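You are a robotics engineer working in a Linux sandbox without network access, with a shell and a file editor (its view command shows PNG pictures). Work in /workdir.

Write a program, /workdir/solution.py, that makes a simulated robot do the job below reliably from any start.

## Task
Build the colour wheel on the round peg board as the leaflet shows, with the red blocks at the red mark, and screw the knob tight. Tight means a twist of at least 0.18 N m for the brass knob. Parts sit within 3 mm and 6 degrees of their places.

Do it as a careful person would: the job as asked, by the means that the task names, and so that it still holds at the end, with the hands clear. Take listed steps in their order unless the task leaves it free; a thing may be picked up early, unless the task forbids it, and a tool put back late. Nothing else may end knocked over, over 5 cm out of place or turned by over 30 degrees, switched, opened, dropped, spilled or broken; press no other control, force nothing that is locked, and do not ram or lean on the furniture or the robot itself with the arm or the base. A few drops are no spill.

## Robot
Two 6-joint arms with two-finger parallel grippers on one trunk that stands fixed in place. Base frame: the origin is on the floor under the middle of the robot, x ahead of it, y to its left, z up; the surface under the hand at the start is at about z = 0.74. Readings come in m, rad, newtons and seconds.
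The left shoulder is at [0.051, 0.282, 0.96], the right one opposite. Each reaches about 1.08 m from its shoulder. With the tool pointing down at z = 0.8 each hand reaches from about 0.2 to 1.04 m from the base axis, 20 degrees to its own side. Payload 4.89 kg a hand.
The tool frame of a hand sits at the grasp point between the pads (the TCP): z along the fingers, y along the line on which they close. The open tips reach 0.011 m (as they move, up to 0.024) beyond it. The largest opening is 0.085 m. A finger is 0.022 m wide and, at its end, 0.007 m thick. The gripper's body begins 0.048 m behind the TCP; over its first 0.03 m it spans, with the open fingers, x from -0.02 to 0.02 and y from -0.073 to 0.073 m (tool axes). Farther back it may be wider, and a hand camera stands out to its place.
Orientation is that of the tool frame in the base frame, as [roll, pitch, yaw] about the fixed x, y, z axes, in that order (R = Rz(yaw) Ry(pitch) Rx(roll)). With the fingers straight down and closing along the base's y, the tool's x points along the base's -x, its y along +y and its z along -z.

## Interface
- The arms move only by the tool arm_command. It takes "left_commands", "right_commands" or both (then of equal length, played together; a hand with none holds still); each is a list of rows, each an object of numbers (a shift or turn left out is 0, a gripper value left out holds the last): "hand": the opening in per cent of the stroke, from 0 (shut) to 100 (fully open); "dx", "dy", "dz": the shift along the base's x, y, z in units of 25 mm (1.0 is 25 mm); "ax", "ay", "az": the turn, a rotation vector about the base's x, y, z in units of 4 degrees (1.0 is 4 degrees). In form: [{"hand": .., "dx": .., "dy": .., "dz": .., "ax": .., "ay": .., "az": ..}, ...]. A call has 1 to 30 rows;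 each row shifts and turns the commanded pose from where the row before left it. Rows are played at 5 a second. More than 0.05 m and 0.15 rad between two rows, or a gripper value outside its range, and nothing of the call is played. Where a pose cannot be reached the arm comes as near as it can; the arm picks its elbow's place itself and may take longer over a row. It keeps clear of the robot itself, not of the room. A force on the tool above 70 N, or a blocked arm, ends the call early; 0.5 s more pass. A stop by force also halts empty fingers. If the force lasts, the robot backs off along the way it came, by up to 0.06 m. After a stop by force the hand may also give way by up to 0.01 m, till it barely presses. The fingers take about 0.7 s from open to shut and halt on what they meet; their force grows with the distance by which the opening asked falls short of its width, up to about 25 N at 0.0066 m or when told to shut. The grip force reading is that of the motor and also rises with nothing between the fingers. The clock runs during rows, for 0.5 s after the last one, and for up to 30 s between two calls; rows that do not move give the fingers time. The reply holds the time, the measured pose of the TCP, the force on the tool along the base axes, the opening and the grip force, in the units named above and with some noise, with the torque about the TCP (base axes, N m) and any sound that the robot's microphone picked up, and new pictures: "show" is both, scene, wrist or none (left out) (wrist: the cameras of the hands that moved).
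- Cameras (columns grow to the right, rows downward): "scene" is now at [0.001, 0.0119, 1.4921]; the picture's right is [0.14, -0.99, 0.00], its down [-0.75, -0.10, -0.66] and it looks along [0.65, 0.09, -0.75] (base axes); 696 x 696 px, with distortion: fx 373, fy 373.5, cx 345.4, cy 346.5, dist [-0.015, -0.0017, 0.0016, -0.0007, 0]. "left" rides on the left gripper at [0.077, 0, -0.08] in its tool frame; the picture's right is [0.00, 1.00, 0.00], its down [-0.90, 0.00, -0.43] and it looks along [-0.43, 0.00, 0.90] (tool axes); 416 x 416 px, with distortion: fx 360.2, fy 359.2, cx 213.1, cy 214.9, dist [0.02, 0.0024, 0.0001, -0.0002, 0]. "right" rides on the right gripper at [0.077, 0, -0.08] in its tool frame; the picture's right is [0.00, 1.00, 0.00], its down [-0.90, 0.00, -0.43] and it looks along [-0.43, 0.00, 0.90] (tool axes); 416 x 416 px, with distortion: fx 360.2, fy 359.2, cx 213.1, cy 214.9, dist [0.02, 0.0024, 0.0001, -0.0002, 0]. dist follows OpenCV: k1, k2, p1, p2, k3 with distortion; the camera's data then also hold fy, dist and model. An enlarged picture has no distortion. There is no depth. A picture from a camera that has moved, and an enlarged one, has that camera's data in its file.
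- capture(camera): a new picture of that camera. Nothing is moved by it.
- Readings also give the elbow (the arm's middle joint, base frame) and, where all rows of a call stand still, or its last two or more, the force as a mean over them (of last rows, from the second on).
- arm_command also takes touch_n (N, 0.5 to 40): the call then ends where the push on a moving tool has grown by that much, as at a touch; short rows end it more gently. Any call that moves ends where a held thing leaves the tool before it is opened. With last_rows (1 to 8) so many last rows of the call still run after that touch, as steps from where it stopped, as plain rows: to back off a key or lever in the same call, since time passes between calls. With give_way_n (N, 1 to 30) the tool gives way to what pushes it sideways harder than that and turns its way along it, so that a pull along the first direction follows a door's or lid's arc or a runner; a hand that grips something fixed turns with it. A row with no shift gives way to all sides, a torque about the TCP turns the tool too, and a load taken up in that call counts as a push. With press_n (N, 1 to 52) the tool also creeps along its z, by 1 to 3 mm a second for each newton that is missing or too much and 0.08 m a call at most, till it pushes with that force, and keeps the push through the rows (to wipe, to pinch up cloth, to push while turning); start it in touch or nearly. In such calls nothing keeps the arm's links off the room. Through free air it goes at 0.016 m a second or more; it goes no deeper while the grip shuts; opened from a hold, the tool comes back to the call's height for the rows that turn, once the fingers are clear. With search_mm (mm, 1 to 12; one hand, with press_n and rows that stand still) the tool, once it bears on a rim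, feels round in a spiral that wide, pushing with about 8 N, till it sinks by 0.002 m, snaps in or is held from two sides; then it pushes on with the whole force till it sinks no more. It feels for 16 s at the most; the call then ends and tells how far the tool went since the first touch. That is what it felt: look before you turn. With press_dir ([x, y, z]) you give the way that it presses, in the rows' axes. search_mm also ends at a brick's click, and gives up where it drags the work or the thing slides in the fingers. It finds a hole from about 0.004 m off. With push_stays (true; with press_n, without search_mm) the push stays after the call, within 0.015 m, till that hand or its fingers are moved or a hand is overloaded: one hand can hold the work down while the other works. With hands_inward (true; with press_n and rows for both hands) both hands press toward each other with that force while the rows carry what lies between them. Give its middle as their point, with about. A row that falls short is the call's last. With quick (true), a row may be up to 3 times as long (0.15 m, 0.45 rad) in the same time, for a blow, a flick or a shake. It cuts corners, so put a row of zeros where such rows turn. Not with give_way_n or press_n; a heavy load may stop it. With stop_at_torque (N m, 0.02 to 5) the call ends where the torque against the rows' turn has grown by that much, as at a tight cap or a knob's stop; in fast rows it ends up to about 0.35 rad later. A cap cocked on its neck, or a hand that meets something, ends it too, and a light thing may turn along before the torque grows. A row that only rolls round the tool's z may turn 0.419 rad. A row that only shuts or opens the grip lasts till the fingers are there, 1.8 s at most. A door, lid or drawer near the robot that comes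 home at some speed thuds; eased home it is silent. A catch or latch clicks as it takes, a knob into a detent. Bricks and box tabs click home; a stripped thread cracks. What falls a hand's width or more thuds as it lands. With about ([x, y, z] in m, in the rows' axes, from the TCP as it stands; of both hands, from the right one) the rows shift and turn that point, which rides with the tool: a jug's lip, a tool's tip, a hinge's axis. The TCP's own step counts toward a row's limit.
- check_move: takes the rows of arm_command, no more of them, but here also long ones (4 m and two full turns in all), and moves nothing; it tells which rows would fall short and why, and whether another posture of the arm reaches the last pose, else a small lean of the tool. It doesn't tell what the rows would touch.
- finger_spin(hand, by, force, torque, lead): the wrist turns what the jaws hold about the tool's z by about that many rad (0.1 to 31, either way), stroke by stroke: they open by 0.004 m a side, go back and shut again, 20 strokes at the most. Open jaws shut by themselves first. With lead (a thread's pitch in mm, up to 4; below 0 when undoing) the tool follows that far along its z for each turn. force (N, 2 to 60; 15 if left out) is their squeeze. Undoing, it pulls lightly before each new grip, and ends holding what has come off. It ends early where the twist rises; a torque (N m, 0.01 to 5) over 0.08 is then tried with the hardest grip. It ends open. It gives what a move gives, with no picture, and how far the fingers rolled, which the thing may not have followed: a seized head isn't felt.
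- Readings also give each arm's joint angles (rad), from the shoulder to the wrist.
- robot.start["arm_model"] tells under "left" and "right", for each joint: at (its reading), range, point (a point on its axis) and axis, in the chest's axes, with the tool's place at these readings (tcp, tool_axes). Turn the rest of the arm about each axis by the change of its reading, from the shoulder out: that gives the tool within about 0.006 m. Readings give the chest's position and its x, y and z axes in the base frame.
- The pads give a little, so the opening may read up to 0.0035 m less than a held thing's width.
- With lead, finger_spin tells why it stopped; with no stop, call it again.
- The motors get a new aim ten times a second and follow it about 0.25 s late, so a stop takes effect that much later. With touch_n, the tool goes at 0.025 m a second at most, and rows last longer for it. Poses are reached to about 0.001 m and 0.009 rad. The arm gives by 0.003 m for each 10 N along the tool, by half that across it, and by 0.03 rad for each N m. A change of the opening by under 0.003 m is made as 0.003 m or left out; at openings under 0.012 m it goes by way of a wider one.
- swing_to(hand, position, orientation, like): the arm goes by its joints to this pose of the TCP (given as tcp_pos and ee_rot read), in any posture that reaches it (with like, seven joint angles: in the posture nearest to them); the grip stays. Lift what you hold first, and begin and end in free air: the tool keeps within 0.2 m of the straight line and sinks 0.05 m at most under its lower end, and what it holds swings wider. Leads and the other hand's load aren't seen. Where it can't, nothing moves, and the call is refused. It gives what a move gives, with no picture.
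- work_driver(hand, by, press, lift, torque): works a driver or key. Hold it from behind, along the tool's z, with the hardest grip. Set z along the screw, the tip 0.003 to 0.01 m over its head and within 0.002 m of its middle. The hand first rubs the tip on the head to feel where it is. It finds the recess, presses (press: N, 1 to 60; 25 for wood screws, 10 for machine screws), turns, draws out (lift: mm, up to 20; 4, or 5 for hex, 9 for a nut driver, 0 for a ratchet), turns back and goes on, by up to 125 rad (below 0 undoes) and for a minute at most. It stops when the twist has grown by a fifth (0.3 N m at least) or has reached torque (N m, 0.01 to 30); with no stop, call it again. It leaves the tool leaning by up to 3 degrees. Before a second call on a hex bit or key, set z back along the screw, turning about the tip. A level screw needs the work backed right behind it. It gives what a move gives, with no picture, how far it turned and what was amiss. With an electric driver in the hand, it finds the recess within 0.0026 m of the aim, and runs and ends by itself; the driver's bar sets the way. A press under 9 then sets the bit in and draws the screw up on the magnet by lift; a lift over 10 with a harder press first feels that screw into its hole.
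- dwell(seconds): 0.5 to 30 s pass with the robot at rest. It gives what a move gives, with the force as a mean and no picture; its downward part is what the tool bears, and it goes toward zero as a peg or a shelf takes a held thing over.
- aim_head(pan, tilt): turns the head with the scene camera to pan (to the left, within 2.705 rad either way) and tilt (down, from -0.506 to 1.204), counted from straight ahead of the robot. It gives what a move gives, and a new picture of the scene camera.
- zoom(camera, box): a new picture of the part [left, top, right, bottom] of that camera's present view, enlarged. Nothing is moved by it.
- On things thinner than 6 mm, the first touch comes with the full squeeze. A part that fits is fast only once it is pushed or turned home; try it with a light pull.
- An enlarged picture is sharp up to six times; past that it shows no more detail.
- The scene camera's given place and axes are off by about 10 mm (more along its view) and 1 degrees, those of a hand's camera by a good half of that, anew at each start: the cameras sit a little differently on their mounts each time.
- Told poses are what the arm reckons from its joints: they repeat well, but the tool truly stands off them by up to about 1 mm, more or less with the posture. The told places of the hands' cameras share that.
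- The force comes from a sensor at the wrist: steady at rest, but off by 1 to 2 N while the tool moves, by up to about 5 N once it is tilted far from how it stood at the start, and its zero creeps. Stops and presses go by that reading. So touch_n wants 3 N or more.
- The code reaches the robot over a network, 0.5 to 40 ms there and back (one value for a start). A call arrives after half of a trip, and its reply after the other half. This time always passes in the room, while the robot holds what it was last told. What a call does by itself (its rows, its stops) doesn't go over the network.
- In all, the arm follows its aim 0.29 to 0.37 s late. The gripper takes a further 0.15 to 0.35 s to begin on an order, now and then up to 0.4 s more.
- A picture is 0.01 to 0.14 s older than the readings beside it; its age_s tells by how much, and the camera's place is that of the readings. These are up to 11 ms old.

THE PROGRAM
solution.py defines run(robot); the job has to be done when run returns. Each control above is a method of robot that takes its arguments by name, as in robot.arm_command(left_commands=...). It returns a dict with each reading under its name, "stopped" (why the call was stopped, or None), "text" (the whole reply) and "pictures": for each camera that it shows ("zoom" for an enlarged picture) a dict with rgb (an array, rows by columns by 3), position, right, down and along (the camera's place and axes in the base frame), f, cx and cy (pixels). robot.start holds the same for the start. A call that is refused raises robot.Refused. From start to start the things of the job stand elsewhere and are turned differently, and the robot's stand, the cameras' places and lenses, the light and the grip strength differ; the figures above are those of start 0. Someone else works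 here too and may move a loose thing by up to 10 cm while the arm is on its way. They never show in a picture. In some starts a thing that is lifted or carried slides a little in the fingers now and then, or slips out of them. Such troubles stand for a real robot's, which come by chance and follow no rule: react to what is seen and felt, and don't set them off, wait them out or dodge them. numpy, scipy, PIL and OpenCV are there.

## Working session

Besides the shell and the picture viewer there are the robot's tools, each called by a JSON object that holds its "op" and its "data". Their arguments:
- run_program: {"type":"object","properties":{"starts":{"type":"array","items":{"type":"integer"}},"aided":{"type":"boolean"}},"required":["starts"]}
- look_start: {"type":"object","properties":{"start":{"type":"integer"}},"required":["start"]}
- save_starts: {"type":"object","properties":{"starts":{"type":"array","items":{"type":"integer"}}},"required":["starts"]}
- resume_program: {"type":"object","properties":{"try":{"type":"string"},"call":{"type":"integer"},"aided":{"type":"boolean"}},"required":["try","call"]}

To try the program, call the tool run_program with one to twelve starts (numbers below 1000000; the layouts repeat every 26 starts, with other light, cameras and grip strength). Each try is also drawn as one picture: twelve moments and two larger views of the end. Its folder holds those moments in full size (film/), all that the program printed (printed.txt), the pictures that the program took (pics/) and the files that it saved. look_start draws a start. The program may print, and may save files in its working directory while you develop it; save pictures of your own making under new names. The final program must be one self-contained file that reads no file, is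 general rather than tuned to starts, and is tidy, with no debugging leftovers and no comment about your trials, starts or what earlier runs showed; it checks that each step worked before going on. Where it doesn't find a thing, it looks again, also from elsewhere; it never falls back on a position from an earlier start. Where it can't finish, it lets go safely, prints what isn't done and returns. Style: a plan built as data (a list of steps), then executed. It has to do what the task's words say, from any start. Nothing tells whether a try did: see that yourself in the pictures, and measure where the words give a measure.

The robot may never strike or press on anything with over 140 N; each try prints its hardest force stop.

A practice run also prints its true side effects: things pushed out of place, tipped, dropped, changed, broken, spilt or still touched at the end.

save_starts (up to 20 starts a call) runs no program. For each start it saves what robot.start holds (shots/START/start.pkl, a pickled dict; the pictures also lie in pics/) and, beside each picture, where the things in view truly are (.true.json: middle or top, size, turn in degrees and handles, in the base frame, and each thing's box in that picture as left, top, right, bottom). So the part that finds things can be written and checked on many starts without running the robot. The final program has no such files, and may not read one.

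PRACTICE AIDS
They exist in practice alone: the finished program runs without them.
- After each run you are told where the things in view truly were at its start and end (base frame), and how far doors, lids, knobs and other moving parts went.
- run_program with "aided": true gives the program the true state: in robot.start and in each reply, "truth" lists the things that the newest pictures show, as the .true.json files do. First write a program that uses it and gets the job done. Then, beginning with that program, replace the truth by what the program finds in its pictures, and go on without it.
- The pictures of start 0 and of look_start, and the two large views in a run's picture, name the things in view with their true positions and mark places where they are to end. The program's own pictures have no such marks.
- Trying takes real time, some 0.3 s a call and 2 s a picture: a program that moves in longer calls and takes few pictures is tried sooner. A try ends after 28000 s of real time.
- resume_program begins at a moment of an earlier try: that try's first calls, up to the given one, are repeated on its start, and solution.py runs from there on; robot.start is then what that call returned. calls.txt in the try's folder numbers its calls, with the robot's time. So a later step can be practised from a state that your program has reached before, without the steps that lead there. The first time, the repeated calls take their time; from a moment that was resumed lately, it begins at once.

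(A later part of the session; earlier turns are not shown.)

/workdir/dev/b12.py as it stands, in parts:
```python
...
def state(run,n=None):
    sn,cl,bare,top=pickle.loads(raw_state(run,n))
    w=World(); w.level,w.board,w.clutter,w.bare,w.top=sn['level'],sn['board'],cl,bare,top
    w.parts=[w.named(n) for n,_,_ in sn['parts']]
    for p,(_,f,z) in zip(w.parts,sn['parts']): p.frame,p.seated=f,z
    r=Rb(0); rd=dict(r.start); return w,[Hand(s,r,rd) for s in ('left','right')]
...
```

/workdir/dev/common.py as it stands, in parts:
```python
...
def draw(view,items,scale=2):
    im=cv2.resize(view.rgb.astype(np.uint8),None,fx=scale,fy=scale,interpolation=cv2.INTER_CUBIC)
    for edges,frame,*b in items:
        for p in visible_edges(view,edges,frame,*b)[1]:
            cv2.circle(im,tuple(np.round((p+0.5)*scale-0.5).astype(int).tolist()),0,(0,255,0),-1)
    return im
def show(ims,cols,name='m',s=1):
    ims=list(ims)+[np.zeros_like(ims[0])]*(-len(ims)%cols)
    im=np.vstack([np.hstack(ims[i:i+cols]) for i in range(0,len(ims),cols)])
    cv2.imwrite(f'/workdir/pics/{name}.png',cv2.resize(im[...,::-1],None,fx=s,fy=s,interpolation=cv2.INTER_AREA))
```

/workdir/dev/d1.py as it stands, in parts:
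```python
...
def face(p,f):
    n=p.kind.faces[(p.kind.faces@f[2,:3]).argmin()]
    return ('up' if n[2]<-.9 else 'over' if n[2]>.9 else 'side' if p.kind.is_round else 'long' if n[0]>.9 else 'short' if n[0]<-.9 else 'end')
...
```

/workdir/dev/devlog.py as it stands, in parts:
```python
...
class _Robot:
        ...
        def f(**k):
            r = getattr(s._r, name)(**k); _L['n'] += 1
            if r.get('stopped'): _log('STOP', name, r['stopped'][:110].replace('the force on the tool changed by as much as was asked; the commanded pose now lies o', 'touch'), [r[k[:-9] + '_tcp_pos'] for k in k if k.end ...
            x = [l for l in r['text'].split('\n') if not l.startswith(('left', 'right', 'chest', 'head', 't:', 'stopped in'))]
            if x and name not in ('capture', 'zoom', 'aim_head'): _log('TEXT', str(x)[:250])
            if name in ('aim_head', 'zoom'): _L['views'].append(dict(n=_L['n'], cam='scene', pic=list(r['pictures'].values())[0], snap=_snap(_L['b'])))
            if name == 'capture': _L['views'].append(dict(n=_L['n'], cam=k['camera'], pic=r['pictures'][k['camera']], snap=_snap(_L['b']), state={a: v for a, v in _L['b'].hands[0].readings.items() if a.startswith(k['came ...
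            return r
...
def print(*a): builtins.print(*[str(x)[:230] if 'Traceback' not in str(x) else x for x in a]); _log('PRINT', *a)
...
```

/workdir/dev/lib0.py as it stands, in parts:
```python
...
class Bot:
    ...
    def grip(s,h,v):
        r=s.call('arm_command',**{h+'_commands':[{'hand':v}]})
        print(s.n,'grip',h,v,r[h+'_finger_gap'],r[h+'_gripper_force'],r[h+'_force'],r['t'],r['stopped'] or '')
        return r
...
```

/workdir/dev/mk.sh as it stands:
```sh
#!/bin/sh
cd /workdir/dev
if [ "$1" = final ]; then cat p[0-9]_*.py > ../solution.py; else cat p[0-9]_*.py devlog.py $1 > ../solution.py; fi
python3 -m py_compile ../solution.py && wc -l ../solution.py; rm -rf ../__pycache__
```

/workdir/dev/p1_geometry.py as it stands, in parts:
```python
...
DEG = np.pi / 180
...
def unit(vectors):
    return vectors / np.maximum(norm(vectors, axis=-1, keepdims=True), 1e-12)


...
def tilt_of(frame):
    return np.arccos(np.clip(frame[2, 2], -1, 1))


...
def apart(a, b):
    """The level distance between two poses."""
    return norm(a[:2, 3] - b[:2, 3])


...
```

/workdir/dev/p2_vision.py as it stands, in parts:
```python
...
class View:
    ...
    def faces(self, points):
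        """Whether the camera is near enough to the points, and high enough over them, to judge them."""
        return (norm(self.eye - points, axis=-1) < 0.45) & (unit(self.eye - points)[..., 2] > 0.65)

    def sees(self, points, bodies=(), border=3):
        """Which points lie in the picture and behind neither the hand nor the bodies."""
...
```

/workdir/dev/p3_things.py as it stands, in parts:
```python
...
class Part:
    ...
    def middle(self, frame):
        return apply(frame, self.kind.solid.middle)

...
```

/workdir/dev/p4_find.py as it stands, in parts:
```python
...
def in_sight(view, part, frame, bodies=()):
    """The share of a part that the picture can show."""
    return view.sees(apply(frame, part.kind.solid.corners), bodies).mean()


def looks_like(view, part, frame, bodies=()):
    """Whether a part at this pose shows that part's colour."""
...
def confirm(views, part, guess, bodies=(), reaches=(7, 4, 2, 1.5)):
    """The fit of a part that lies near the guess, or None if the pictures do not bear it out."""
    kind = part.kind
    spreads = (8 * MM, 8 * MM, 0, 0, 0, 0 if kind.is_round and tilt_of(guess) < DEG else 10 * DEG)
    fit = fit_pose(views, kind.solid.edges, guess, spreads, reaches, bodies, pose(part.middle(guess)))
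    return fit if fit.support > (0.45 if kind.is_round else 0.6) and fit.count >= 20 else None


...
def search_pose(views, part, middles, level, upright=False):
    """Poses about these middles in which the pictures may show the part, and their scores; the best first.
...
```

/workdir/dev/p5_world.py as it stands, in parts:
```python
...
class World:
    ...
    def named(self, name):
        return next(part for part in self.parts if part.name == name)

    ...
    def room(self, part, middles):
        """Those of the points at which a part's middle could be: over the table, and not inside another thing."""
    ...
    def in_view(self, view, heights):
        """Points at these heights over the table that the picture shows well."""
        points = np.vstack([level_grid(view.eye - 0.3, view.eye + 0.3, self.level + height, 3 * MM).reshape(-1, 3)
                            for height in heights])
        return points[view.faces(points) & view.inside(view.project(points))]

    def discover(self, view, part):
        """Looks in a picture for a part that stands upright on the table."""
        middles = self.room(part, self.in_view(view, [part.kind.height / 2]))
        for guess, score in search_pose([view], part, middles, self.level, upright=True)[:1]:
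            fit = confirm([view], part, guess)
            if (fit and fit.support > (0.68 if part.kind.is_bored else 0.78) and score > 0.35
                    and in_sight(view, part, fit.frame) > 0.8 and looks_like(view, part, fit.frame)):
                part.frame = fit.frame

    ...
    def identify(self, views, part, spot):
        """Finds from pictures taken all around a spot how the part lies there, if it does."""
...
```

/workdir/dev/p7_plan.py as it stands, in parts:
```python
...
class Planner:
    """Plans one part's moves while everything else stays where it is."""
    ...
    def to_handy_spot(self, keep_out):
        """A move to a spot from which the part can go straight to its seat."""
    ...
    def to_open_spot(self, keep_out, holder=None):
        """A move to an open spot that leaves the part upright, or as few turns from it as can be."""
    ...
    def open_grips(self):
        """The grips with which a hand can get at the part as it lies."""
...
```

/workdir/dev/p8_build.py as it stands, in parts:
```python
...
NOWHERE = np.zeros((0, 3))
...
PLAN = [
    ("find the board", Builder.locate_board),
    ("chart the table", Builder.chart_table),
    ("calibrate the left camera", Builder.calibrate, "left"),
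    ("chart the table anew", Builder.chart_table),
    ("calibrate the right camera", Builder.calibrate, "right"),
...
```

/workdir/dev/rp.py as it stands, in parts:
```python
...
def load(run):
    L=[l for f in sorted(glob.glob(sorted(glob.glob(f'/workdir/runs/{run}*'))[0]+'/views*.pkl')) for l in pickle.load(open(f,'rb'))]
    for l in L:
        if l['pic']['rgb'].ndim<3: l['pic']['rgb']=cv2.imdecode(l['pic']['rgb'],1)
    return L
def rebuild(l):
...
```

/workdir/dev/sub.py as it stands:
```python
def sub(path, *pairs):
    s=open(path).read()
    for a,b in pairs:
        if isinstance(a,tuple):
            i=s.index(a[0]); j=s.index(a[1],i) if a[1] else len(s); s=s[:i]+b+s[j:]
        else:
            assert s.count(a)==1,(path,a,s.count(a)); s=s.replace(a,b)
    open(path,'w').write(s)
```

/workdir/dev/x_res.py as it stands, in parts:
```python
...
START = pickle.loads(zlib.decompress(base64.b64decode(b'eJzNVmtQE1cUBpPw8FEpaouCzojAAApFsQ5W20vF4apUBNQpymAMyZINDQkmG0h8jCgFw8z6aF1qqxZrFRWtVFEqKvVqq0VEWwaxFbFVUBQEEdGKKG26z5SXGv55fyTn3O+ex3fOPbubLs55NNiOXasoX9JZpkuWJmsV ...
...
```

```bash
cd /workdir/dev && cat devlog.py x_slip.py mkres.py rp.py b12.py sm.py d5.py d6.py d7.py; ls ../; ls ../runs* | tail -30
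```

```text
# ======== development only ========
import pickle, time, traceback, copy
np.set_printoptions(precision=2, suppress=True, linewidth=200)
_L = dict(states={}, views=[], n=0, b=None, f=None)
def _log(*a):
    b = _L['b']
    _L['f'].write('[%d %.0fs] ' % (_L['n'], b.hands[0].readings['t']) + ' '.join(str(x) for x in a) + '\n'); _L['f'].flush()
def _snap(b):
    w = b.world
    return dict(level=w.level, board=w.board, parts=[(p.name, p.frame, p.seated) for p in w.parts], origin=b.origin,
                hands=[(h.mount, h.white, h.part and h.part.name, None if h.hold is None else h.hold.copy(), h.aim) for h in b.hands])
def _wrap(owner, name, after):
    inner = owner[name] if isinstance(owner, dict) else getattr(owner, name)
    def outer(*a, **k):
        r = inner(*a, **k); after(r, *a, **k); return r
    if isinstance(owner, dict): owner[name] = outer
    else: setattr(owner, name, outer)
    return inner, outer
def _d(a, b):
    m = inv(a) @ b
    return '%s mm %s deg' % (m[:3, 3] * 1e3, rotvec(m) / DEG)
class _Robot:
    def __init__(s, r): s._r = r; s.start = r.start; s.Refused = r.Refused
    def __getattr__(s, name):
        def f(**k):
            r = getattr(s._r, name)(**k); _L['n'] += 1
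            if r.get('stopped'): _log('STOP', name, r['stopped'][:110].replace('the force on the tool changed by as much as was asked; the commanded pose now lies o', 'touch'), [r[k[:-9] + '_tcp_pos'] for k in k if k.endswith('_commands')])
            x = [l for l in r['text'].split('\n') if not l.startswith(('left', 'right', 'chest', 'head', 't:', 'stopped in'))]
            if x and name not in ('capture', 'zoom', 'aim_head'): _log('TEXT', str(x)[:250])
            if name in ('aim_head', 'zoom'): _L['views'].append(dict(n=_L['n'], cam='scene', pic=list(r['pictures'].values())[0], snap=_snap(_L['b'])))
            if name == 'capture': _L['views'].append(dict(n=_L['n'], cam=k['camera'], pic=r['pictures'][k['camera']], snap=_snap(_L['b']), state={a: v for a, v in _L['b'].hands[0].readings.items() if a.startswith(k['camera']) or a == 't'}))
            return r
        return f
def _ln(m, f):
    d = lambda t: '%+.0f/%+.0f' % (np.degrees(np.arcsin(t[2, 0])), np.degrees(np.arcsin(t[2, 1])))
    return '%s %s>%s w %.0f to %s cost %.0f' % (m.hand.side, d(f @ m.grip.tool), d(m.target @ m.grip.tool), m.grip.width * 1e3, m.target[:2, 3], m.cost)
_take = Builder.take
def _take2(s, part, move):
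    _log('TAKE', part.name, part.frame[:3, 3] * 1e3, _face(part, part.frame), _ln(move, part.frame), _face(part, move.target)); _L['states'][_L['n']] = pickle.dumps((_snap(s), s.world.clutter, s.world.bare, s.world.top)); _take(s, part, move)
Builder.take = _take2
_hold = Builder.carry
def _hold2(s, hand, *a):
    h = hand.hold.copy(); v = _hold(s, hand, *a); f = fit_pose([View(_L['views'][-1]['pic'], hand.mount, fingers(hand.tool, hand.gap))], hand.part.kind.solid.edges, hand.tool @ hand.hold, [1e-5] * 6, (1.5,))
    _log('  hold', bool(v), _d(h, hand.hold), 'gap', hand.gap, 'sup %.2f' % f.support); return v
Builder.carry = _hold2
def _face(p, f):
    n = p.kind.faces[(p.kind.faces @ f[2, :3]).argmin()]
    return ('up' if n[2] < -.9 else 'over' if n[2] > .9 else 'side' if p.kind.is_round else 'long' if n[0] > .9 else 'short' if n[0] < -.9 else 'end') + '%+.0f' % np.degrees(np.arccos(min(1, -n @ f[2, :3])))
_wrap(World, 'glimpse', lambda r, s, v, p, o: r is not None and _log('  glimpse', p.name, r * 1e3))
_wrap(World, 'identify', lambda r, s, v, p, o: _log('FOUND' if p not in s.lost() else '  nothing', p.name, len(v), p.seated or p.frame is not None and (p.middle(p.frame) * 1e3, _face(p, p.frame))))
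_wrap(Part, 'lose', lambda r, p, f: _log('  lost', p.name))
_wrap(Builder, 'tighten', lambda r, s, h: _log('  twist', r, h.tool[:3, 3] * 1e3))
_wrap(Builder, 'pull_post', lambda r, s, sh: _log('PULLED', sh * 1e3, s.world.board[:3, 3] * 1e3))
_wrap(globals(), 'fit_edges', lambda r, *a, **k: _L.update(fit=r))
_tb = World.track_board
def _tb2(s, view, *a, **k):
    b = s.board; r = _tb(s, view, *a, **k); _log('  board', r, _d(b, s.board), 'sup %.2f n %d' % (_L['fit'].support, _L['fit'].count)); return r
World.track_board = _tb2
_wrap(World, 'in_seat', lambda r, s, v, p: _log('  seat', p.name, r, len(v), 'sup %.2f n %d' % (_L['fit'].support, _L['fit'].count), _L['fit'].values * (1e3, 1e3, 1e3, 57, 57, 57)))
_wrap(Builder, 'insert', lambda r, s, h, t: _log('  insert', r, '%.1f mm' % (((h.tool @ h.hold)[2, 3] - t[2, 3]) * 1e3), 'F', h.readings[h.side + '_force'], 'aim-tool', _d(h.aim, h.tool)))
_wrap(Builder, 'calibrate', lambda r, s, side: _log('CAL', side, _d(np.eye(4), s.hands[side == 'right'].mount), 'board', s.world.board[:3, 3] * 1e3, '%.2f' % (yaw_of(s.world.board) / DEG), 'sup %.2f' % _L['fit'].support))
def _fol(r, h, tools, *a, **k):
    if not r and norm(h.tool[:3, 3] - tools[-1][:3, 3]) > 1.5 * MM: _log('  astray', h.side, _d(tools[-1], h.tool), 'slack %.0f' % (1e3 * h.slack(tools[-1])))
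_wrap(Hand, 'follow', _fol)
_run = run
_gu = Builder.give_up
def _gu2(s):
    _log('GIVEUP', traceback.format_exc()[-700:]); _L['states'][_L['n']] = pickle.dumps((_snap(s), s.world.clutter, s.world.bare, s.world.top)); _gu(s)
Builder.give_up = _gu2
_init = Builder.__init__
def _init2(s, robot):
    _init(s, robot); _L['b'] = s
    if RESUME:
        snap, s.world.clutter, s.world.bare, s.world.top = pickle.loads(RESUME)
        s.world.level, s.world.board, s.origin = snap['level'], snap['board'], snap['origin']
        s.world.parts = [s.world.named(n) for n, _, _ in snap['parts']]
        for p, (_, f, z) in zip(s.world.parts, snap['parts']): p.frame, p.seated = f, z
        for h, (m, w, n, hold, aim) in zip(s.hands, snap['hands']): h.mount, h.white, h.aim, h.lens = m, w, aim, START['lens']
Builder.__init__ = _init2
import builtins
def print(*a): builtins.print(*[str(x)[:230] if 'Traceback' not in str(x) else x for x in a]); _log('PRINT', *a)
def run(robot):
    _L['f'] = open('log.txt', 'w'); t = time.process_time()
    PLAN[:] = [(r[0], getattr(Builder, r[1].__name__), *r[2:]) for r in PLAN]
    if RESUME:
        del PLAN[:6]; robot.start.setdefault('arm_model', START['arm_model']); robot.start['pictures'] = {c: dict(p, rgb=np.zeros((9, 9, 3))) for c, p in START['pictures'].items()}
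    try:
        _run(_Robot(robot))
    except Exception:
        print(traceback.format_exc()[-900:])
    print('cpu %.0f s, robot %.0f s, %d calls' % (time.process_time() - t, _L['b'].hands[0].readings['t'], _L['n']))
    for l in _L['views']: l['pic'] = dict(l['pic'], rgb=cv2.imencode('.png', l['pic']['rgb'])[1])
    pickle.dump(_L['states'], open('states.pkl', 'wb'))
    for k in range(0, len(_L['views']), 90): pickle.dump(_L['views'][k:k + 90], open('views%d.pkl' % (k // 90), 'wb'))
RESUME = None


_X = dict(left=None)
_glide = Hand.glide
def _glide2(s, *corners, gap=None):
    if _X['left'] is None:
        _X['rng'] = rng = np.random.default_rng(int(s.robot.start['left_tcp_pos'][0] * 1e4) + SEED)
        names = [p.name for p in kit()]
        _X['left'] = [names[i] for i in (*rng.choice(8, 4, replace=False), *rng.choice(8, 6, replace=False) + 8, 16, 17, 18, 19)]
    rng = _X['rng']
    if s.part and s.part.name in _X['left'] and apart(s.aim, corners[-1]) > 0.08:
        _X['left'].remove(s.part.name)
        tools = [t for a, b in zip([s.aim, *corners], corners) for t in s.line(a, b, 0.035)]
        k = int(rng.integers(max(1, len(tools) // 3), len(tools) + 1)); s.follow(tools[:k], quick=True)
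        rest = (tools[k:] + [tools[-1]] * 3)[:3]
        s.follow(rest, s.gap + 0.012, quick=True); _log('INJECT', s.part.name, s.tool[:3, 3] * 1e3); s.follow([raised(s.aim, 0.04)], quick=True); s.set_gap(0)
        raise Mishap('injected drop')
    _glide(s, *corners, gap=gap)
Hand.glide = _glide2
_perform = perform
def perform(builder, title, step, *a):
    try:
        _perform(builder, title, step, *a)
    except Unfinished as e:
        if step.__name__ != 'fit' or builder.world.named(a[0]).kind.is_round: raise
        print('SKIPPED', title, e); builder.give_up()
        p = builder.world.named(a[0])
        if p.frame is not None: builder.world.clutter = np.vstack([builder.world.clutter, apply(p.frame, p.kind.solid.skin)])
        builder.world.parts.remove(p)
def print(*a):
    if 'injected' not in str(a): builtins.print(*[str(x)[:130] for x in a])
    _log('PRINT', *a)
SEED = 0
"""mkres.py RUN N [extra] -> x_res.py"""
from b12 import *
d=f'/workdir/runs/{sys.argv[1]}'; r=Rb(0); h=Hand('left',r,dict(r.start))
S=dict(arm_model=r.start['arm_model'],lens=h.lens,pictures={c:{k:v for k,v in p.items() if k!='rgb'} for c,p in r.start['pictures'].items()})
import zlib,base64
z=lambda b:"zlib.decompress(base64.b64decode(%r))"%base64.b64encode(zlib.compress(b))
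open('x_res.py','w').write('\nimport zlib, base64\nRESUME = %s\nSTART = pickle.loads(%s)\n'%(z(raw_state(sys.argv[1],sys.argv[2])),z(pickle.dumps(S)))+''.join(open(f).read() for f in sys.argv[3:]))
from common import *
def load(run):
    L=[l for f in sorted(glob.glob(sorted(glob.glob(f'/workdir/runs/{run}*'))[0]+'/views*.pkl')) for l in pickle.load(open(f,'rb'))]
    for l in L:
        if l['pic']['rgb'].ndim<3: l['pic']['rgb']=cv2.imdecode(l['pic']['rgb'],1)
    return L
def rebuild(l):
    sn=l['snap']; w=World(); w.level,w.board=sn['level'],sn['board']
    w.parts=[w.named(n) for n,_,_ in sn['parts']]
    for p,(_,f,z) in zip(w.parts,sn['parts']): p.frame,p.seated=f,z
    if l['cam']=='scene': return w,View(l['pic'],np.eye(4)),None
    h=l['cam']; s=l['state']; m,white,held,hold,aim=sn['hands'][h=='right']
    tool=pose(s[h+'_tcp_pos'],Rotation.from_euler('xyz',s[h+'_ee_rot']).as_matrix()); gap=s[h+'_finger_gap']
    sc=fingers(tool,gap)
    v=View(l['pic'],m,sc,white); v.tool,v.gap,v.hold=tool,gap,hold
    return w,v,held and w.named(held)
def label(im,t): cv2.putText(im,t,(4,18),0,0.6,(255,255,0),2); return im
if __name__=='__main__':
    L=load(sys.argv[1]); a,b=int(sys.argv[2]),int(sys.argv[3]); ims=[]; sc=float(sys.argv[5]) if len(sys.argv)>5 else 1
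    for i,l in enumerate(L):
        if a<=l['n']<=b and l['cam']!='scene':
            w,v,held=rebuild(l); it=[(s.edges,f) for s,f in w.bodies()]+[(RIM_AND_MARK,w.board)]+([(held.kind.solid.edges,v.tool@v.hold)] if held else [])
            ims.append(label(draw(v,it if len(sys.argv)<7 else [],1),'%d %s'%(l['n'],l['cam'][0])))
    show(ims,int(sys.argv[4]),s=sc)
from rp import *
class Rb:
    Refused=KeyError
    def __init__(s,i): s.start=pickle.load(open(f'/workdir/shots/{i}/start.pkl','rb'))
def raw_state(run,n=None):
    d=sorted(glob.glob(f'/workdir/runs/{run}*'))[0]
    S=pickle.load(open(d+'/states.pkl','rb')) if os.path.exists(d+'/states.pkl') else {int(f.split('_')[-1][:-4]):open(f,'rb').read() for f in glob.glob(d+'/state_*.pkl')}
    return S[max(S) if n is None else int(n)]
def state(run,n=None):
    sn,cl,bare,top=pickle.loads(raw_state(run,n))
    w=World(); w.level,w.board,w.clutter,w.bare,w.top=sn['level'],sn['board'],cl,bare,top
    w.parts=[w.named(n) for n,_,_ in sn['parts']]
    for p,(_,f,z) in zip(w.parts,sn['parts']): p.frame,p.seated=f,z
    r=Rb(0); rd=dict(r.start); return w,[Hand(s,r,rd) for s in ('left','right')]
if __name__=='__main__':
    w,hands=state('013_start3'); p=w.named('pale red block'); p.frame=flat(1.012,-.153,w.level,187*DEG); pl=Planner(w,hands,p); h=hands[1]
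    for g in grips_of(p.kind,askew=True):
        t=p.frame@g.tool; sp=min(h.spare(raised(t,LIFT)),h.spare(backed(t,APPROACH)))
        if h.slack(t)>-0.03: print('%.0f'%(g.width*1e3),t[:3,2],'slack %.0f spare %.0f roll %.1f'%(h.slack(t)*1e3,sp*1e3,h.roll(t)),'clear %.1f / %.1f'%tuple(1e3*h.clearance([t],g.width+OPEN_TO_TAKE,c,w.level) for c in (pl.cloud,w.clutter)))
"""summary of runs: sm.py prefix"""
import glob,re,sys
for d in sorted(glob.glob(f'/workdir/runs/{sys.argv[1]}*')):
    L=open(d+'/log.txt').read().split('\n'); print('==',d.split('/')[-1],'takes',sum(' TAKE ' in l for l in L),'stops',sum(' STOP arm' in l for l in L))
    for l in L:
        if re.search(r'PRINT|INJECT|FOUND|nothing|twist \d|PULLED|False|GIVEUP|heard|lost|Error',l) and 'PRINT The wheel' not in l: print('  ',l[:170])
from b12 import *
from d1 import face
w,hands=state('022_start28',189); p=w.named('deep yellow block'); print(p.middle(p.frame))
c=w.clutter; near=c[norm((c-p.middle(p.frame))[:,:2],axis=1)<.07]
for xy in np.unique(near[:,:2].round(3),axis=0): print(tuple((xy*1e3).round().astype(int).tolist()),int(1e3*(near[norm(near[:,:2]-xy,axis=1)<.002][:,2].max()-w.level)),end='; ')
print()
for r in (0,.03,.04,.05,.06,.08,.1,9):
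    w.clutter=c[norm(c-p.middle(p.frame),axis=1)>r]; pl=Planner(w,hands,p); g=pl.open_grips(); m=pl.to_open_spot(NOWHERE)
    print(r,len(g),m and (m.grip.width,(p.frame@m.grip.tool)[:3,2],face(p,m.target)))
from rp import *
from b12 import state
L=load('022_start28'); w0,_=state('022_start28'); at=np.array([.835,-.115,.758])
for l in L:
    if l['n']<783 or l['cam']=='scene': continue
    w,v,_=rebuild(l); w.top,w.clutter=w0.top,w0.clutter; p=w.named('white disc')
    if not (v.sees(at[None],border=12)[0] and v.faces(at)): continue
    t=time.time(); f=search_pose([v],p,w.room(p,w.in_view(v,np.arange(6,80,9)*MM)),w.level)
    print(l['n'],f and (p.middle(f[0][0])*1e3,'%.2f'%f[0][1],'tilt %.0f'%(tilt_of(f[0][0])/DEG)),'%.1fs'%(time.time()-t))
from b12 import *
from d1 import face
L={l['n']:l for l in load('022_start28')}
w,hands=state('022_start28',189); p=w.named('deep yellow block'); ims=[]; at=p.middle(p.frame)
for n in (167,169,171):
    v=rebuild(L[n])[1]; k=len(w.clutter); w.carve(v,at); print(k,len(w.clutter))
    f=w.bare_pixels(v,at,np.median(v.colours(at+ring(.05,0))[0])+.2); im=v.rgb.astype(np.uint8); im[f>0,2]=255; ims.append(im)
for n,im in zip((167,169,171),ims):
    v=rebuild(L[n])[1]
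    for q in v.project(w.clutter[v.sees(w.clutter)&(norm(w.clutter-at,axis=1)<.12)]): cv2.circle(im,tuple(q.astype(int).tolist()),1,(255,0,0),-1)
show(ims,3)
pl=Planner(w,hands,p); g=pl.open_grips(); m=pl.to_open_spot(NOWHERE)
print(len(g),m and (m.grip.width,(p.frame@m.grip.tool)[:3,2],face(p,m.target)))
dev
lay.py
pics
runs
shots
solution.py
start0
006_start5
006_start8
007_start0
008_start0
009_start0
010_start0
011_start0
012_start0
013_start1
013_start2
013_start3
013_start4
014_start5
014_start6
014_start7
014_start8
015_start3
015_start8
016_start10
016_start9
019_start9
020_start9
021_start10
021_start11
021_start27
021_start30
022_start28
022_start31
022_start32
022_start33
```

```bash
cd /workdir/dev && cat common.py d1.py && ./mk.sh final && cat > d8.py <<'E'
"""upright discover of bored parts in all survey views, against the poses recorded at the first TAKE"""
from b12 import *
for run in sys.argv[1:]:
    L=load(run); d=sorted(glob.glob(f'/workdir/runs/{run}*'))[0]
    S=pickle.load(open(d+'/states.pkl','rb')); n0=min(S); w0,_=state(run,n0)
    out=[]
    for l in L:
        if l['n']>=n0 or l['cam']=='scene' or l['snap']['origin'] is None or not l['snap']['hands'][l['cam']=='right'][1]: continue
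        w,v,_=rebuild(l); w.top,w.clutter=w0.top,w0.clutter
        for name in ('black hub','grey disc','white disc'):
            for q in w.parts:
                if q.kind.is_bored: q.frame=None
            p=w.named(name); ref=w0.named(name).frame
            w.discover(v,p)
            vis=v.faces(ref[:3,3]) and in_sight(v,p,ref)>0.9
            if p.frame is not None: out.append('%s%s'%(name[0], '+' if apart(p.frame,ref)<.004 else 'WRONG(%d %s)'%(l['n'],p.frame[:2,3])))
            elif vis: out.append('%s-MISS(%d)'%(name[0],l['n']))
    print(run,' '.join(out),flush=True)
E
time python3 d8.py 021_start10 021_start11 021_start27 021_start30 022_start28 022_start31 022_start32 022_start33 016_start9
```

```text
import pickle, sys, time, glob, os
for f in sorted(glob.glob('/workdir/dev/p[0-9]_*.py')): exec(compile(open(f).read(),f,'exec'))
np.set_printoptions(precision=2, suppress=True, linewidth=170)
def draw(view,items,scale=2):
    im=cv2.resize(view.rgb.astype(np.uint8),None,fx=scale,fy=scale,interpolation=cv2.INTER_CUBIC)
    for edges,frame,*b in items:
        for p in visible_edges(view,edges,frame,*b)[1]:
            cv2.circle(im,tuple(np.round((p+0.5)*scale-0.5).astype(int).tolist()),0,(0,255,0),-1)
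    return im
def show(ims,cols,name='m',s=1):
    ims=list(ims)+[np.zeros_like(ims[0])]*(-len(ims)%cols)
    im=np.vstack([np.hstack(ims[i:i+cols]) for i in range(0,len(ims),cols)])
    cv2.imwrite(f'/workdir/pics/{name}.png',cv2.resize(im[...,::-1],None,fx=s,fy=s,interpolation=cv2.INTER_AREA))
"""Offline planning over whole layouts (no vision): d1.py layouts... ; env JIT= mm of extra x shift"""
from b12 import *
import json
def world_of(i):
    th={}
    for c in ('scene','left','right'):
        for t in json.load(open(f'../shots/{i}/pics/000_{c}.true.json'))['things']: th[t['name']]=t
    w=World(); b=th['round peg board']; w.board=flat(*b['centre'][:2],.76,(b['yaw']-90)*DEG)
    for p in w.parts:
        if p.name in th: p.frame=flat(*th[p.name]['centre'][:2],.74,(th[p.name]['yaw']+90)*DEG)
    y=b['centre'][1]; x=b['centre'][0]
    w.bare=w.top=level_grid((.585,-.5),(1.2,y+.44),.74,.015).reshape(-1,3)
    w.clutter=np.array([(x+.19+dx,y+dy,.74+z) for dx in (0,.02,.05) for dy in np.arange(-.2,.2,.015) for z in np.arange(0,.3,.015)])
    return w
def face(p,f):
    n=p.kind.faces[(p.kind.faces@f[2,:3]).argmin()]
    return ('up' if n[2]<-.9 else 'over' if n[2]>.9 else 'side' if p.kind.is_round else 'long' if n[0]>.9 else 'short' if n[0]<-.9 else 'end')
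class Dry(Builder):
    def take_stock(s): pass
    def take(s,p,m):
        t=p.frame@m.grip.tool; s.out.append('%s%s:%s%+.0f%s'%(p.name[0],p.name[5:8],m.hand.side[0],np.degrees(np.arcsin(t[2,0])),'*' if m.grip.width>.04 and not p.kind.is_round else '')); s.p=p; p.frame=None
    def put_in(s,h,t): s.p.seated=True
    def set_down(s,h,t):
        p=s.p; nn=p.kind.solid.falls_on(-t[2,:3]); ax=laid(t[:3,:3]@nn)
        p.frame=p.kind.solid.posed(p.middle(t)*(1,1,0),(ax@t[:3,:3])[None],s.world.level)[0]; s.out[-1]+='>%s%.0f(%.2f,%.2f)'%(face(p,p.frame),norm(rotvec(ax))/DEG,*t[:2,3])
    def pull_post(s,sh):
        assert to_post(s.world,s.hands,sh); s.world.board=shifted(s.world.board,sh); s.out.append('PULL%s'%(sh*1e3).round())
if __name__=='__main__':
  for i in map(int,sys.argv[1:]):
    b=Dry(Rb(i)); b.world=w=world_of(i); b.origin=w.board; b.out=[]; t=time.time()
    print('start',i,'board',w.board[:2,3],'far',sorted(round(min(norm((p.frame[:3,3]-h.shoulder)[:2]) for h in b.hands),3) for p in w.loose())[-3:])
    todo=w.loose()
    for p in w.parts:
        if p not in todo: p.seated=True; continue
        try: b.fit(p.name)
        except Unfinished as e: b.out.append('FAIL(%s)'%e); p.seated=True
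    print('  ',' '.join(b.out),'%.0fs'%(time.time()-t),flush=True)
1867 ../solution.pyTraceback (most recent call last):
  File "/workdir/dev/d8.py", line 5, in <module>
    S=pickle.load(open(d+'/states.pkl','rb')); n0=min(S); w0,_=state(run,n0)
                  ~~~~^^^^^^^^^^^^^^^^^^^^^^
FileNotFoundError: [Errno 2] No such file or directory: '/workdir/runs/021_start10/states.pkl'

real	0m0.980s
user	0m0.952s
sys	0m0.127s
```

```bash
cd /workdir/dev && ls ../runs/021_start10 | head -20; python3 - <<'E'
from sub import sub
sub('d8.py',("S=pickle.load(open(d+'/states.pkl','rb')); n0=min(S)","S=pickle.load(open(d+'/states.pkl','rb')) if os.path.exists(d+'/states.pkl') else [int(f.split('_')[-1][:-4]) for f in glob.glob(d+'/state_*.pkl')]; n0=min(S)"))
E
time python3 d8.py 021_start10 021_start11 021_start27 021_start30 022_start28 022_start31 022_start32 022_start33 016_start9
```

```text
calls.txt
film
film.png
log.txt
pics
printed.txt
solution.py
state_110.pkl
state_124.pkl
state_137.pkl
state_150.pkl
state_163.pkl
state_176.pkl
state_192.pkl
state_206.pkl
state_221.pkl
state_235.pkl
state_249.pkl
state_262.pkl
state_276.pkl
021_start10 w+ b+ g-MISS(67)
021_start11 g+ b+ w+ b+ g+ w+ w+
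021_start27 w+ w+ b+ g+
021_start30 w+ w+ b+ g+
022_start28 g+ g-MISS(61) g+ w+ b+ g+ w+ b+ w+ b-MISS(73)
022_start31 b+ g+ w+
022_start32 g+ g+ w+ w+ b+
022_start33 w+ g-MISS(65) w+ b+ w+ w+ g+
016_start9 w+ g+ w+ b+ w+
real	0m59.967s
user	1m49.936s
sys	0m1.490s
```

```bash
cd /workdir/dev && cat > d9.py <<'E'
from b12 import *
ims=[]
for run,n,name in (('021_start10',67,'grey disc'),('022_start28',61,'grey disc'),('022_start28',73,'black hub'),('022_start33',65,'grey disc')):
    L={l['n']:l for l in load(run)}; d=sorted(glob.glob(f'/workdir/runs/{run}*'))[0]
    S=pickle.load(open(d+'/states.pkl','rb')) if os.path.exists(d+'/states.pkl') else [int(f.split('_')[-1][:-4]) for f in glob.glob(d+'/state_*.pkl')]; n0=min(S); w0,_=state(run,n0)
    w,v,_=rebuild(L[n]); w.top,w.clutter=w0.top,w0.clutter; p=w.named(name); ref=w0.named(name).frame; was=p.frame is not None; p.frame=None
    nxt=min(k for k in L if k>n); 
    mid=w.room(p,w.in_view(v,[p.kind.height/2])); f=search_pose([v],p,mid,w.level,upright=True)
    fit=confirm([v],p,f[0][0]); r=confirm([v],p,ref)
    print(run,n,name,'known before',was,'after',dict((a,b is not None) for a,b,_ in L[nxt]['snap']['parts'])[name],'ref',ref[:2,3],'best',f[0][0][:2,3],'%.2f'%f[0][1],fit and '%.2f'%fit.support,'ref fit',r and '%.2f'%r.support,looks_like(v,p,ref),'nearest middle %.0f'%(1e3*norm(mid[:,:2]-ref[:2,3],axis=1).min()))
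    ims.append(draw(v,[(p.kind.solid.edges,f[0][0])],1))
show(ims,4)
E
python3 d9.py
```

```text
021_start10 67 grey disc known before False after True ref [ 0.84 -0.26] best [ 0.84 -0.26] 0.69 0.71 ref fit 0.74 True nearest middle 1
022_start28 61 grey disc known before True after True ref [ 0.75 -0.27] best [ 0.75 -0.27] 0.62 0.60 ref fit 0.63 True nearest middle 1
022_start28 73 black hub known before True after True ref [ 0.92 -0.42] best [ 0.92 -0.42] 0.87 0.67 ref fit 0.70 True nearest middle 1
022_start33 65 grey disc known before False after False ref [ 0.67 -0.29] best [ 0.67 -0.29] 0.64 0.64 ref fit 0.62 True nearest middle 1
```

View /workdir/pics/m.png

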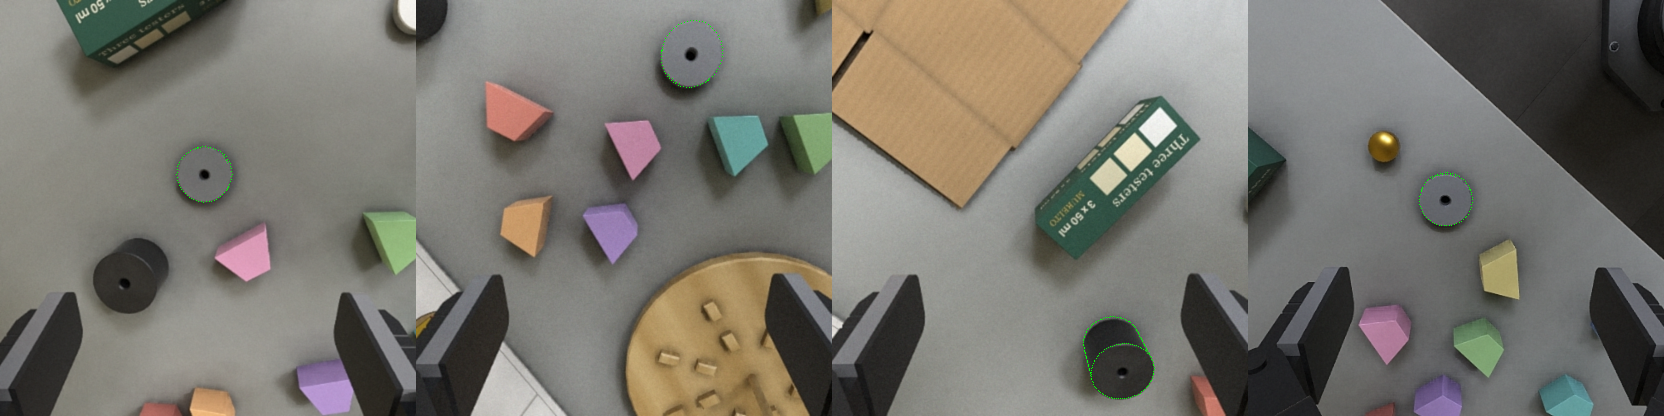

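```bash
cd /workdir/dev && cat > d8.py <<'E'
"""upright discover in all survey views: scores of true and false candidates"""
from b12 import *
names=sys.argv[1].split(',')
for run in sys.argv[2:]:
    L=load(run); d=sorted(glob.glob(f'/workdir/runs/{run}*'))[0]
    S=pickle.load(open(d+'/states.pkl','rb')) if os.path.exists(d+'/states.pkl') else [int(f.split('_')[-1][:-4]) for f in glob.glob(d+'/state_*.pkl')]; n0=min(S); w0,_=state(run,n0)
    T,F=[],[]
    for l in L:
        if l['n']>=n0 or l['cam']=='scene' or l['snap']['origin'] is None or not l['snap']['hands'][l['cam']=='right'][1]: continue
        w,v,_=rebuild(l); w.top,w.clutter=w0.top,w0.clutter
        for q in w.parts: q.frame=None
        for name in names:
            p=w.named(name); ref=w0.named(name).frame
            for guess,score in search_pose([v],p,w.room(p,w.in_view(v,[p.kind.height/2])),w.level,upright=True)[:1]:
                fit=confirm([v],p,guess)
                if fit and in_sight(v,p,fit.frame)>.8:
                    (T if apart(fit.frame,ref)<.004 else F).append('%s%d:%.2f/%.2f%s'%(name[0:2],l['n'],score,fit.support,'' if looks_like(v,p,fit.frame) else 'x'))
    print(run,'TRUE',' '.join(T),'\n     FALSE',' '.join(F),flush=True)
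E
time python3 d8.py 'black hub,grey disc,white disc,brass knob' 021_start10 021_start11 021_start27 021_start30 022_start28 022_start31 022_start32 022_start33 016_start9
```

```text
021_start10 TRUE br58:0.46/1.00 wh65:0.97/1.00 br65:0.52/0.86 bl67:0.93/0.73 gr67:0.69/0.69 
     FALSE br42:0.49/0.53 bl60:0.89/0.65 gr65:0.56/0.46x
021_start11 TRUE bl60:0.77/0.63 gr65:0.67/0.95 br65:0.52/0.95 bl67:0.84/0.82 wh67:0.95/0.79 br67:0.65/0.97 bl69:0.85/0.89 gr71:0.63/0.85 wh71:0.78/0.89 br71:0.50/1.00 wh73:0.84/0.93 
     FALSE wh42:0.46/0.49x gr67:0.55/0.49x
021_start27 TRUE wh52:0.86/0.98 wh58:0.97/0.95 br58:0.54/0.98 br60:0.51/1.00 br65:0.53/1.00 bl67:0.80/0.91 gr67:0.52/0.85 br67:0.56/0.89 
     FALSE br42:0.49/0.61 br44:0.50/0.47 wh48:0.41/0.47x gr52:0.54/0.49x gr58:0.54/0.51x wh65:0.45/0.48x
021_start30 TRUE wh52:0.87/0.97 wh59:0.88/0.89 br65:0.53/1.00 bl67:0.93/0.71 gr67:0.74/0.89 br67:0.62/0.78 
     FALSE wh54:0.48/0.52x
022_start28 TRUE gr59:0.66/0.89 br59:0.52/0.88 gr61:0.61/0.61 gr65:0.58/0.91 wh65:0.94/0.91 br65:0.49/0.95 bl67:0.83/0.90 gr67:0.65/0.91 wh67:0.90/0.91 br67:0.47/1.00 bl69:0.84/0.99 wh71:0.84/0.94 bl73:0.87/0.67 
     FALSE br42:0.47/0.50 br44:0.49/0.47 br50:0.50/0.48 wh69:0.46/0.53x gr71:0.66/0.58x gr73:0.61/0.46x wh75:0.31/0.49 gr84:0.30/0.45x wh84:0.37/0.46x
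022_start31 TRUE br59:0.53/0.94 bl63:0.87/0.77 gr65:0.64/0.84 wh65:0.91/0.97 br65:0.53/0.98 
     FALSE br44:0.51/0.45 br48:0.52/0.53 wh52:0.46/0.46x wh54:0.50/0.59x br54:0.16/0.50x
022_start32 TRUE gr52:0.51/0.86 gr59:0.67/0.81 wh59:0.87/0.93 br59:0.63/1.00 wh61:0.96/1.00 br65:0.51/0.95 bl67:0.84/0.83 
     FALSE wh42:0.42/0.47x br42:0.47/0.47 br48:0.51/0.52
022_start33 TRUE wh63:0.88/0.94 gr65:0.65/0.64 br65:0.60/1.00 wh67:0.76/0.99 bl69:0.91/0.89 wh69:0.85/0.96 br71:0.56/1.00 wh103:0.90/0.96 gr105:0.68/0.95 br105:0.76/0.92 
     FALSE wh40:0.38/0.47x gr63:0.54/0.55x bl71:0.37/0.49x gr71:0.65/0.59x gr73:0.56/0.49x br84:0.49/0.51 bl90:0.28/0.46 br90:0.54/0.47
016_start9 TRUE wh56:0.77/0.98 gr63:0.64/0.84 wh63:0.94/0.95 br63:0.58/1.00 bl65:0.91/0.88 wh65:0.91/0.93 br65:0.69/1.00 
     FALSE wh40:0.50/0.51x bl46:0.36/0.47x wh50:0.46/0.48x gr56:0.51/0.65x gr60:0.55/0.50 gr65:0.54/0.53x
real	1m9.079s
user	2m9.238s
sys	0m1.191s
```

```bash
cd /workdir/dev && sed -i "s/for run,n,name in (.*/for run,n,name in (('021_start10',60,'black hub'),('016_start9',60,'grey disc'),('016_start9',56,'grey disc'),('022_start28',75,'white disc')):/" d9.py && python3 d9.py
```

```text
021_start10 60 black hub known before False after False ref [ 0.95 -0.21] best [ 0.95 -0.21] 0.89 0.67 ref fit 0.66 True nearest middle 14
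016_start9 60 grey disc known before False after False ref [ 0.62 -0.16] best [1.19 0.03] 0.59 0.49 ref fit None False nearest middle 277
016_start9 56 grey disc known before False after False ref [ 0.62 -0.16] best [ 0.7  -0.18] 0.51 0.62 ref fit 0.80 True nearest middle 1
022_start28 75 white disc known before True after True ref [ 0.72 -0.41] best [ 1.08 -0.66] 0.31 0.46 ref fit None False nearest middle 196
```

View /workdir/pics/m.png

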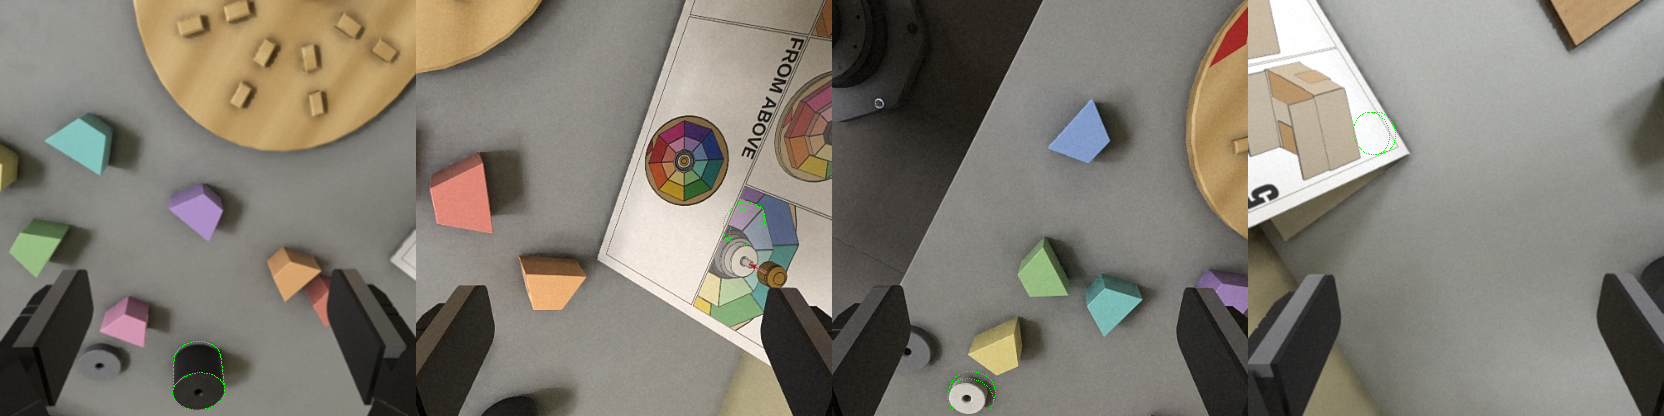

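```bash
cd /workdir/dev && python3 - <<'E'
from sub import sub
sub('p5_world.py',("fit.support > (0.68 if part.kind.is_bored else 0.78) and score > 0.35","fit.support > (0.62 if part.kind.is_bored else 0.78) and score > 0.4"))
E
cat > d5.py <<'E'
from b12 import *
from d1 import face
w,hands=state('022_start28',189); p=w.named('deep yellow block'); print(p.middle(p.frame),face(p,p.frame))
for bold in (False,True):
    t=time.time(); pl=Planner(w,hands,p,bold); g=pl.open_grips(); m=pl.to_handy_spot(NOWHERE) or pl.to_open_spot(NOWHERE)
    print(bold,len(g),m and (m.hand.side,m.grip.width,(p.frame@m.grip.tool)[:3,2],(p.frame@m.grip.tool)[:3,1],face(p,m.target)),'%.1fs'%(time.time()-t))
L=load('022_start28'); w0,_=state('022_start28'); at=np.array([.835,-.115,.758]); V=[]
for l in L:
    if l['n']<783 or l['cam']=='scene': continue
    w,v,_=rebuild(l)
    if v.sees(at[None],border=30)[0] and v.faces(at): V.append((l['n'],v)); print(l['n'],l['cam'],'d %.2f'%norm(v.eye-at),unit(v.eye-at))
w.top,w.clutter,w.bare=w0.top,w0.clutter,w0.bare; p=w.named('white disc')
rng=np.random.default_rng(0)
for k in range(4):
    idx=rng.choice(len(V),4,replace=False); p.frame=None; w.identify([V[i][1] for i in idx],p,at)
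    print([V[i][0] for i in idx],p.frame is not None and (p.middle(p.frame)*1e3,p.frame[:3,2]))
    if p.frame is not None:
        pl=Planner(w,hands,p); m=pl.to_handy_spot(NOWHERE) or pl.to_open_spot(NOWHERE)
        print('   ',m and (m.hand.side,m.grip.width,(p.frame@m.grip.tool)[:3,2],(p.frame@m.grip.tool)[:3,1],face(p,m.target),tilt_of(m.target)/DEG))
        ims=[draw(V[i][1],[(p.kind.solid.edges,p.frame)],1) for i in idx]
show(ims,4)
E
time python3 d5.py; grep -n "TAKE\|INJECT\|PRINT" ../runs/022_start28/log.txt | sed -n '8,16p;60,80p' | cut -c1-200
```

```text
[1.04 0.17 0.76] long
False 0 None 0.4s
True 5 ('left', np.float64(0.018000000000000002), array([ 0.58,  0.4 , -0.71]), array([-0.57,  0.82, -0.  ]), 'end') 0.4s
784 right d 0.34 [0.25 0.34 0.91]
786 right d 0.33 [0.29 0.26 0.92]
796 right d 0.32 [-0.14 -0.32  0.94]
802 right d 0.39 [-0.55 -0.32  0.77]
858 right d 0.27 [-0.16 -0.55  0.82]
860 right d 0.22 [-0.03  0.55  0.84]
862 right d 0.23 [-0.58 -0.13  0.8 ]
864 right d 0.22 [ 0.33 -0.47  0.82]
932 right d 0.20 [-0.03 -0.49  0.87]
934 right d 0.22 [-0.03  0.54  0.84]
936 right d 0.23 [-0.58 -0.14  0.8 ]
938 right d 0.22 [ 0.33 -0.48  0.81]
[802, 860, 864, 862] (array([ 828.97, -120.72,  759.59]), array([-0.14, -0.99,  0.02]))
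    ('right', np.float64(0.038), array([ 0.13,  0.68, -0.72]), array([-0.99,  0.14, -0.05]), 'up', np.float64(0.0))
[784, 932, 786, 864] (array([ 828.66, -120.78,  759.37]), array([0.13, 0.99, 0.01]))
    ('left', np.float64(0.03791863908306693), array([ 0.31, -0.03, -0.95]), array([ 0.94, -0.12,  0.31]), 'up', np.float64(45.0))
[864, 932, 938, 862] (array([ 828.99, -121.11,  759.69]), array([0.12, 0.99, 0.01]))
    ('left', np.float64(0.038), array([ 0.36, -0.04, -0.93]), array([ 0.92, -0.12,  0.36]), 'up', np.float64(45.0))
[784, 864, 862, 858] (array([ 829.  , -120.98,  759.22]), array([0.13, 0.99, 0.01]))
    ('left', np.float64(0.038), array([-0.02, -0.5 , -0.87]), array([-0.99,  0.13, -0.06]), 'up', np.float64(29.99999999999999))
21:[140 181s] TAKE deep orange block [723.8  141.96 738.69] up+0 left -15/+0>-15/+0 w 36 to [ 0.78 -0.05] cost 1 up+0
27:[153 201s] TAKE deep yellow block [1037.35  323.64  738.69] up+0 left -25/+0>-25/+0 w 36 to [ 0.84 -0.07] cost 2 up+0
28:[161 213s] INJECT deep yellow block [878.   20.7 888.1]
29:[163 215s] PRINT fit the deep yellow block: injected drop
33:[171 224s] TAKE deep pink block [1012.26  220.6   738.69] up+0 left +25/+0>+25/+0 w 75 to [0.92 0.27] cost 5 up+0
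34:[179 241s] INJECT deep pink block [908.9 265.6 812.1]
35:[181 244s] PRINT fit the deep yellow block: injected drop
39:[189 251s] PRINT SKIPPED fit the deep yellow block no hand can get at the deep yellow block
53:[194 262s] TAKE deep green block [818.18 220.46 738.69] up+0 right +35/+0>+35/+0 w 36 to [ 0.9  -0.05] cost 5 up+0
229:[688 996s] PRINT fit the black hub: injected drop
241:[738 1085s] TAKE black hub [1043.91 -272.27  768.93] side+15 right -45/-0>+45/+0 w 57 to [0.84 0.01] cost 4 up+0
252:[752 1118s] TAKE grey disc [ 751.58 -269.86  738.69] up+0 left +25/+0>+25/+0 w 48 to [0.84 0.01] cost 2 up+0
254:[761 1137s] INJECT grey disc [835.  17. 898.]
255:[763 1140s] PRINT fit the grey disc: injected drop
260:[771 1147s] TAKE white disc [ 720.47 -415.9   738.69] up+0 right +15/+0>+15/+0 w 38 to [0.84 0.01] cost 2 up+0
261:[780 1163s] INJECT white disc [833.6  13.2 897.2]
263:[782 1165s] PRINT fit the white disc: injected drop
309:[997 1510s] PRINT Stopped: the white disc is not to be found. Not done: fit the white disc; fit the brass knob; screw the knob tight; stand clear
310:[997 1510s] PRINT cpu 149 s, robot 1510 s, 997 calls
real	0m21.500s
user	0m22.565s
sys	0m0.712s
```

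View /workdir/pics/m.png

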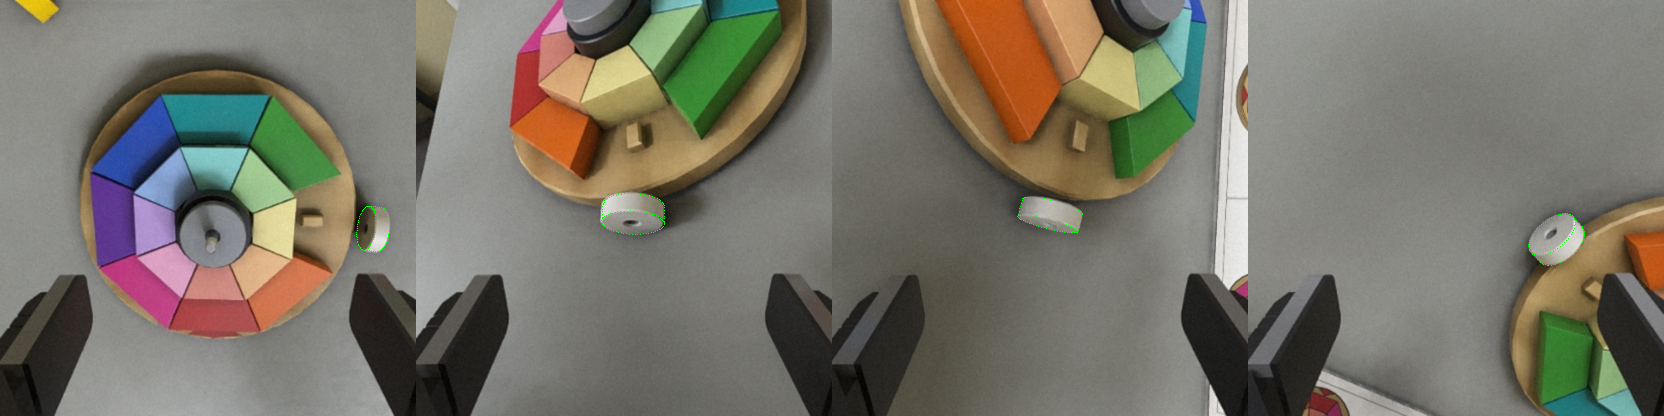

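```bash
cd /workdir/dev && python3 - <<'E'
from sub import sub
sub('devlog.py',("h.mount, h.white, h.aim, h.lens = m, w, aim, START['lens']","h.mount, h.white, h.aim, h.lens = m, w, aim if norm((aim - h.tool)[:3]) < .02 else h.tool, START['lens']\n        PLAN[:] = [r for r in PLAN if r[1].__name__ != 'fit' or r[2] in [p.name for p in s.world.parts]][:CUT]"),
 ("RESUME = None","RESUME = None\nCUT = None"))
E
python3 mkres.py 022_start28 189 && echo "CUT = 4" >> x_res.py && ./mk.sh x_res.py
```

```text
1971 ../solution.py
```

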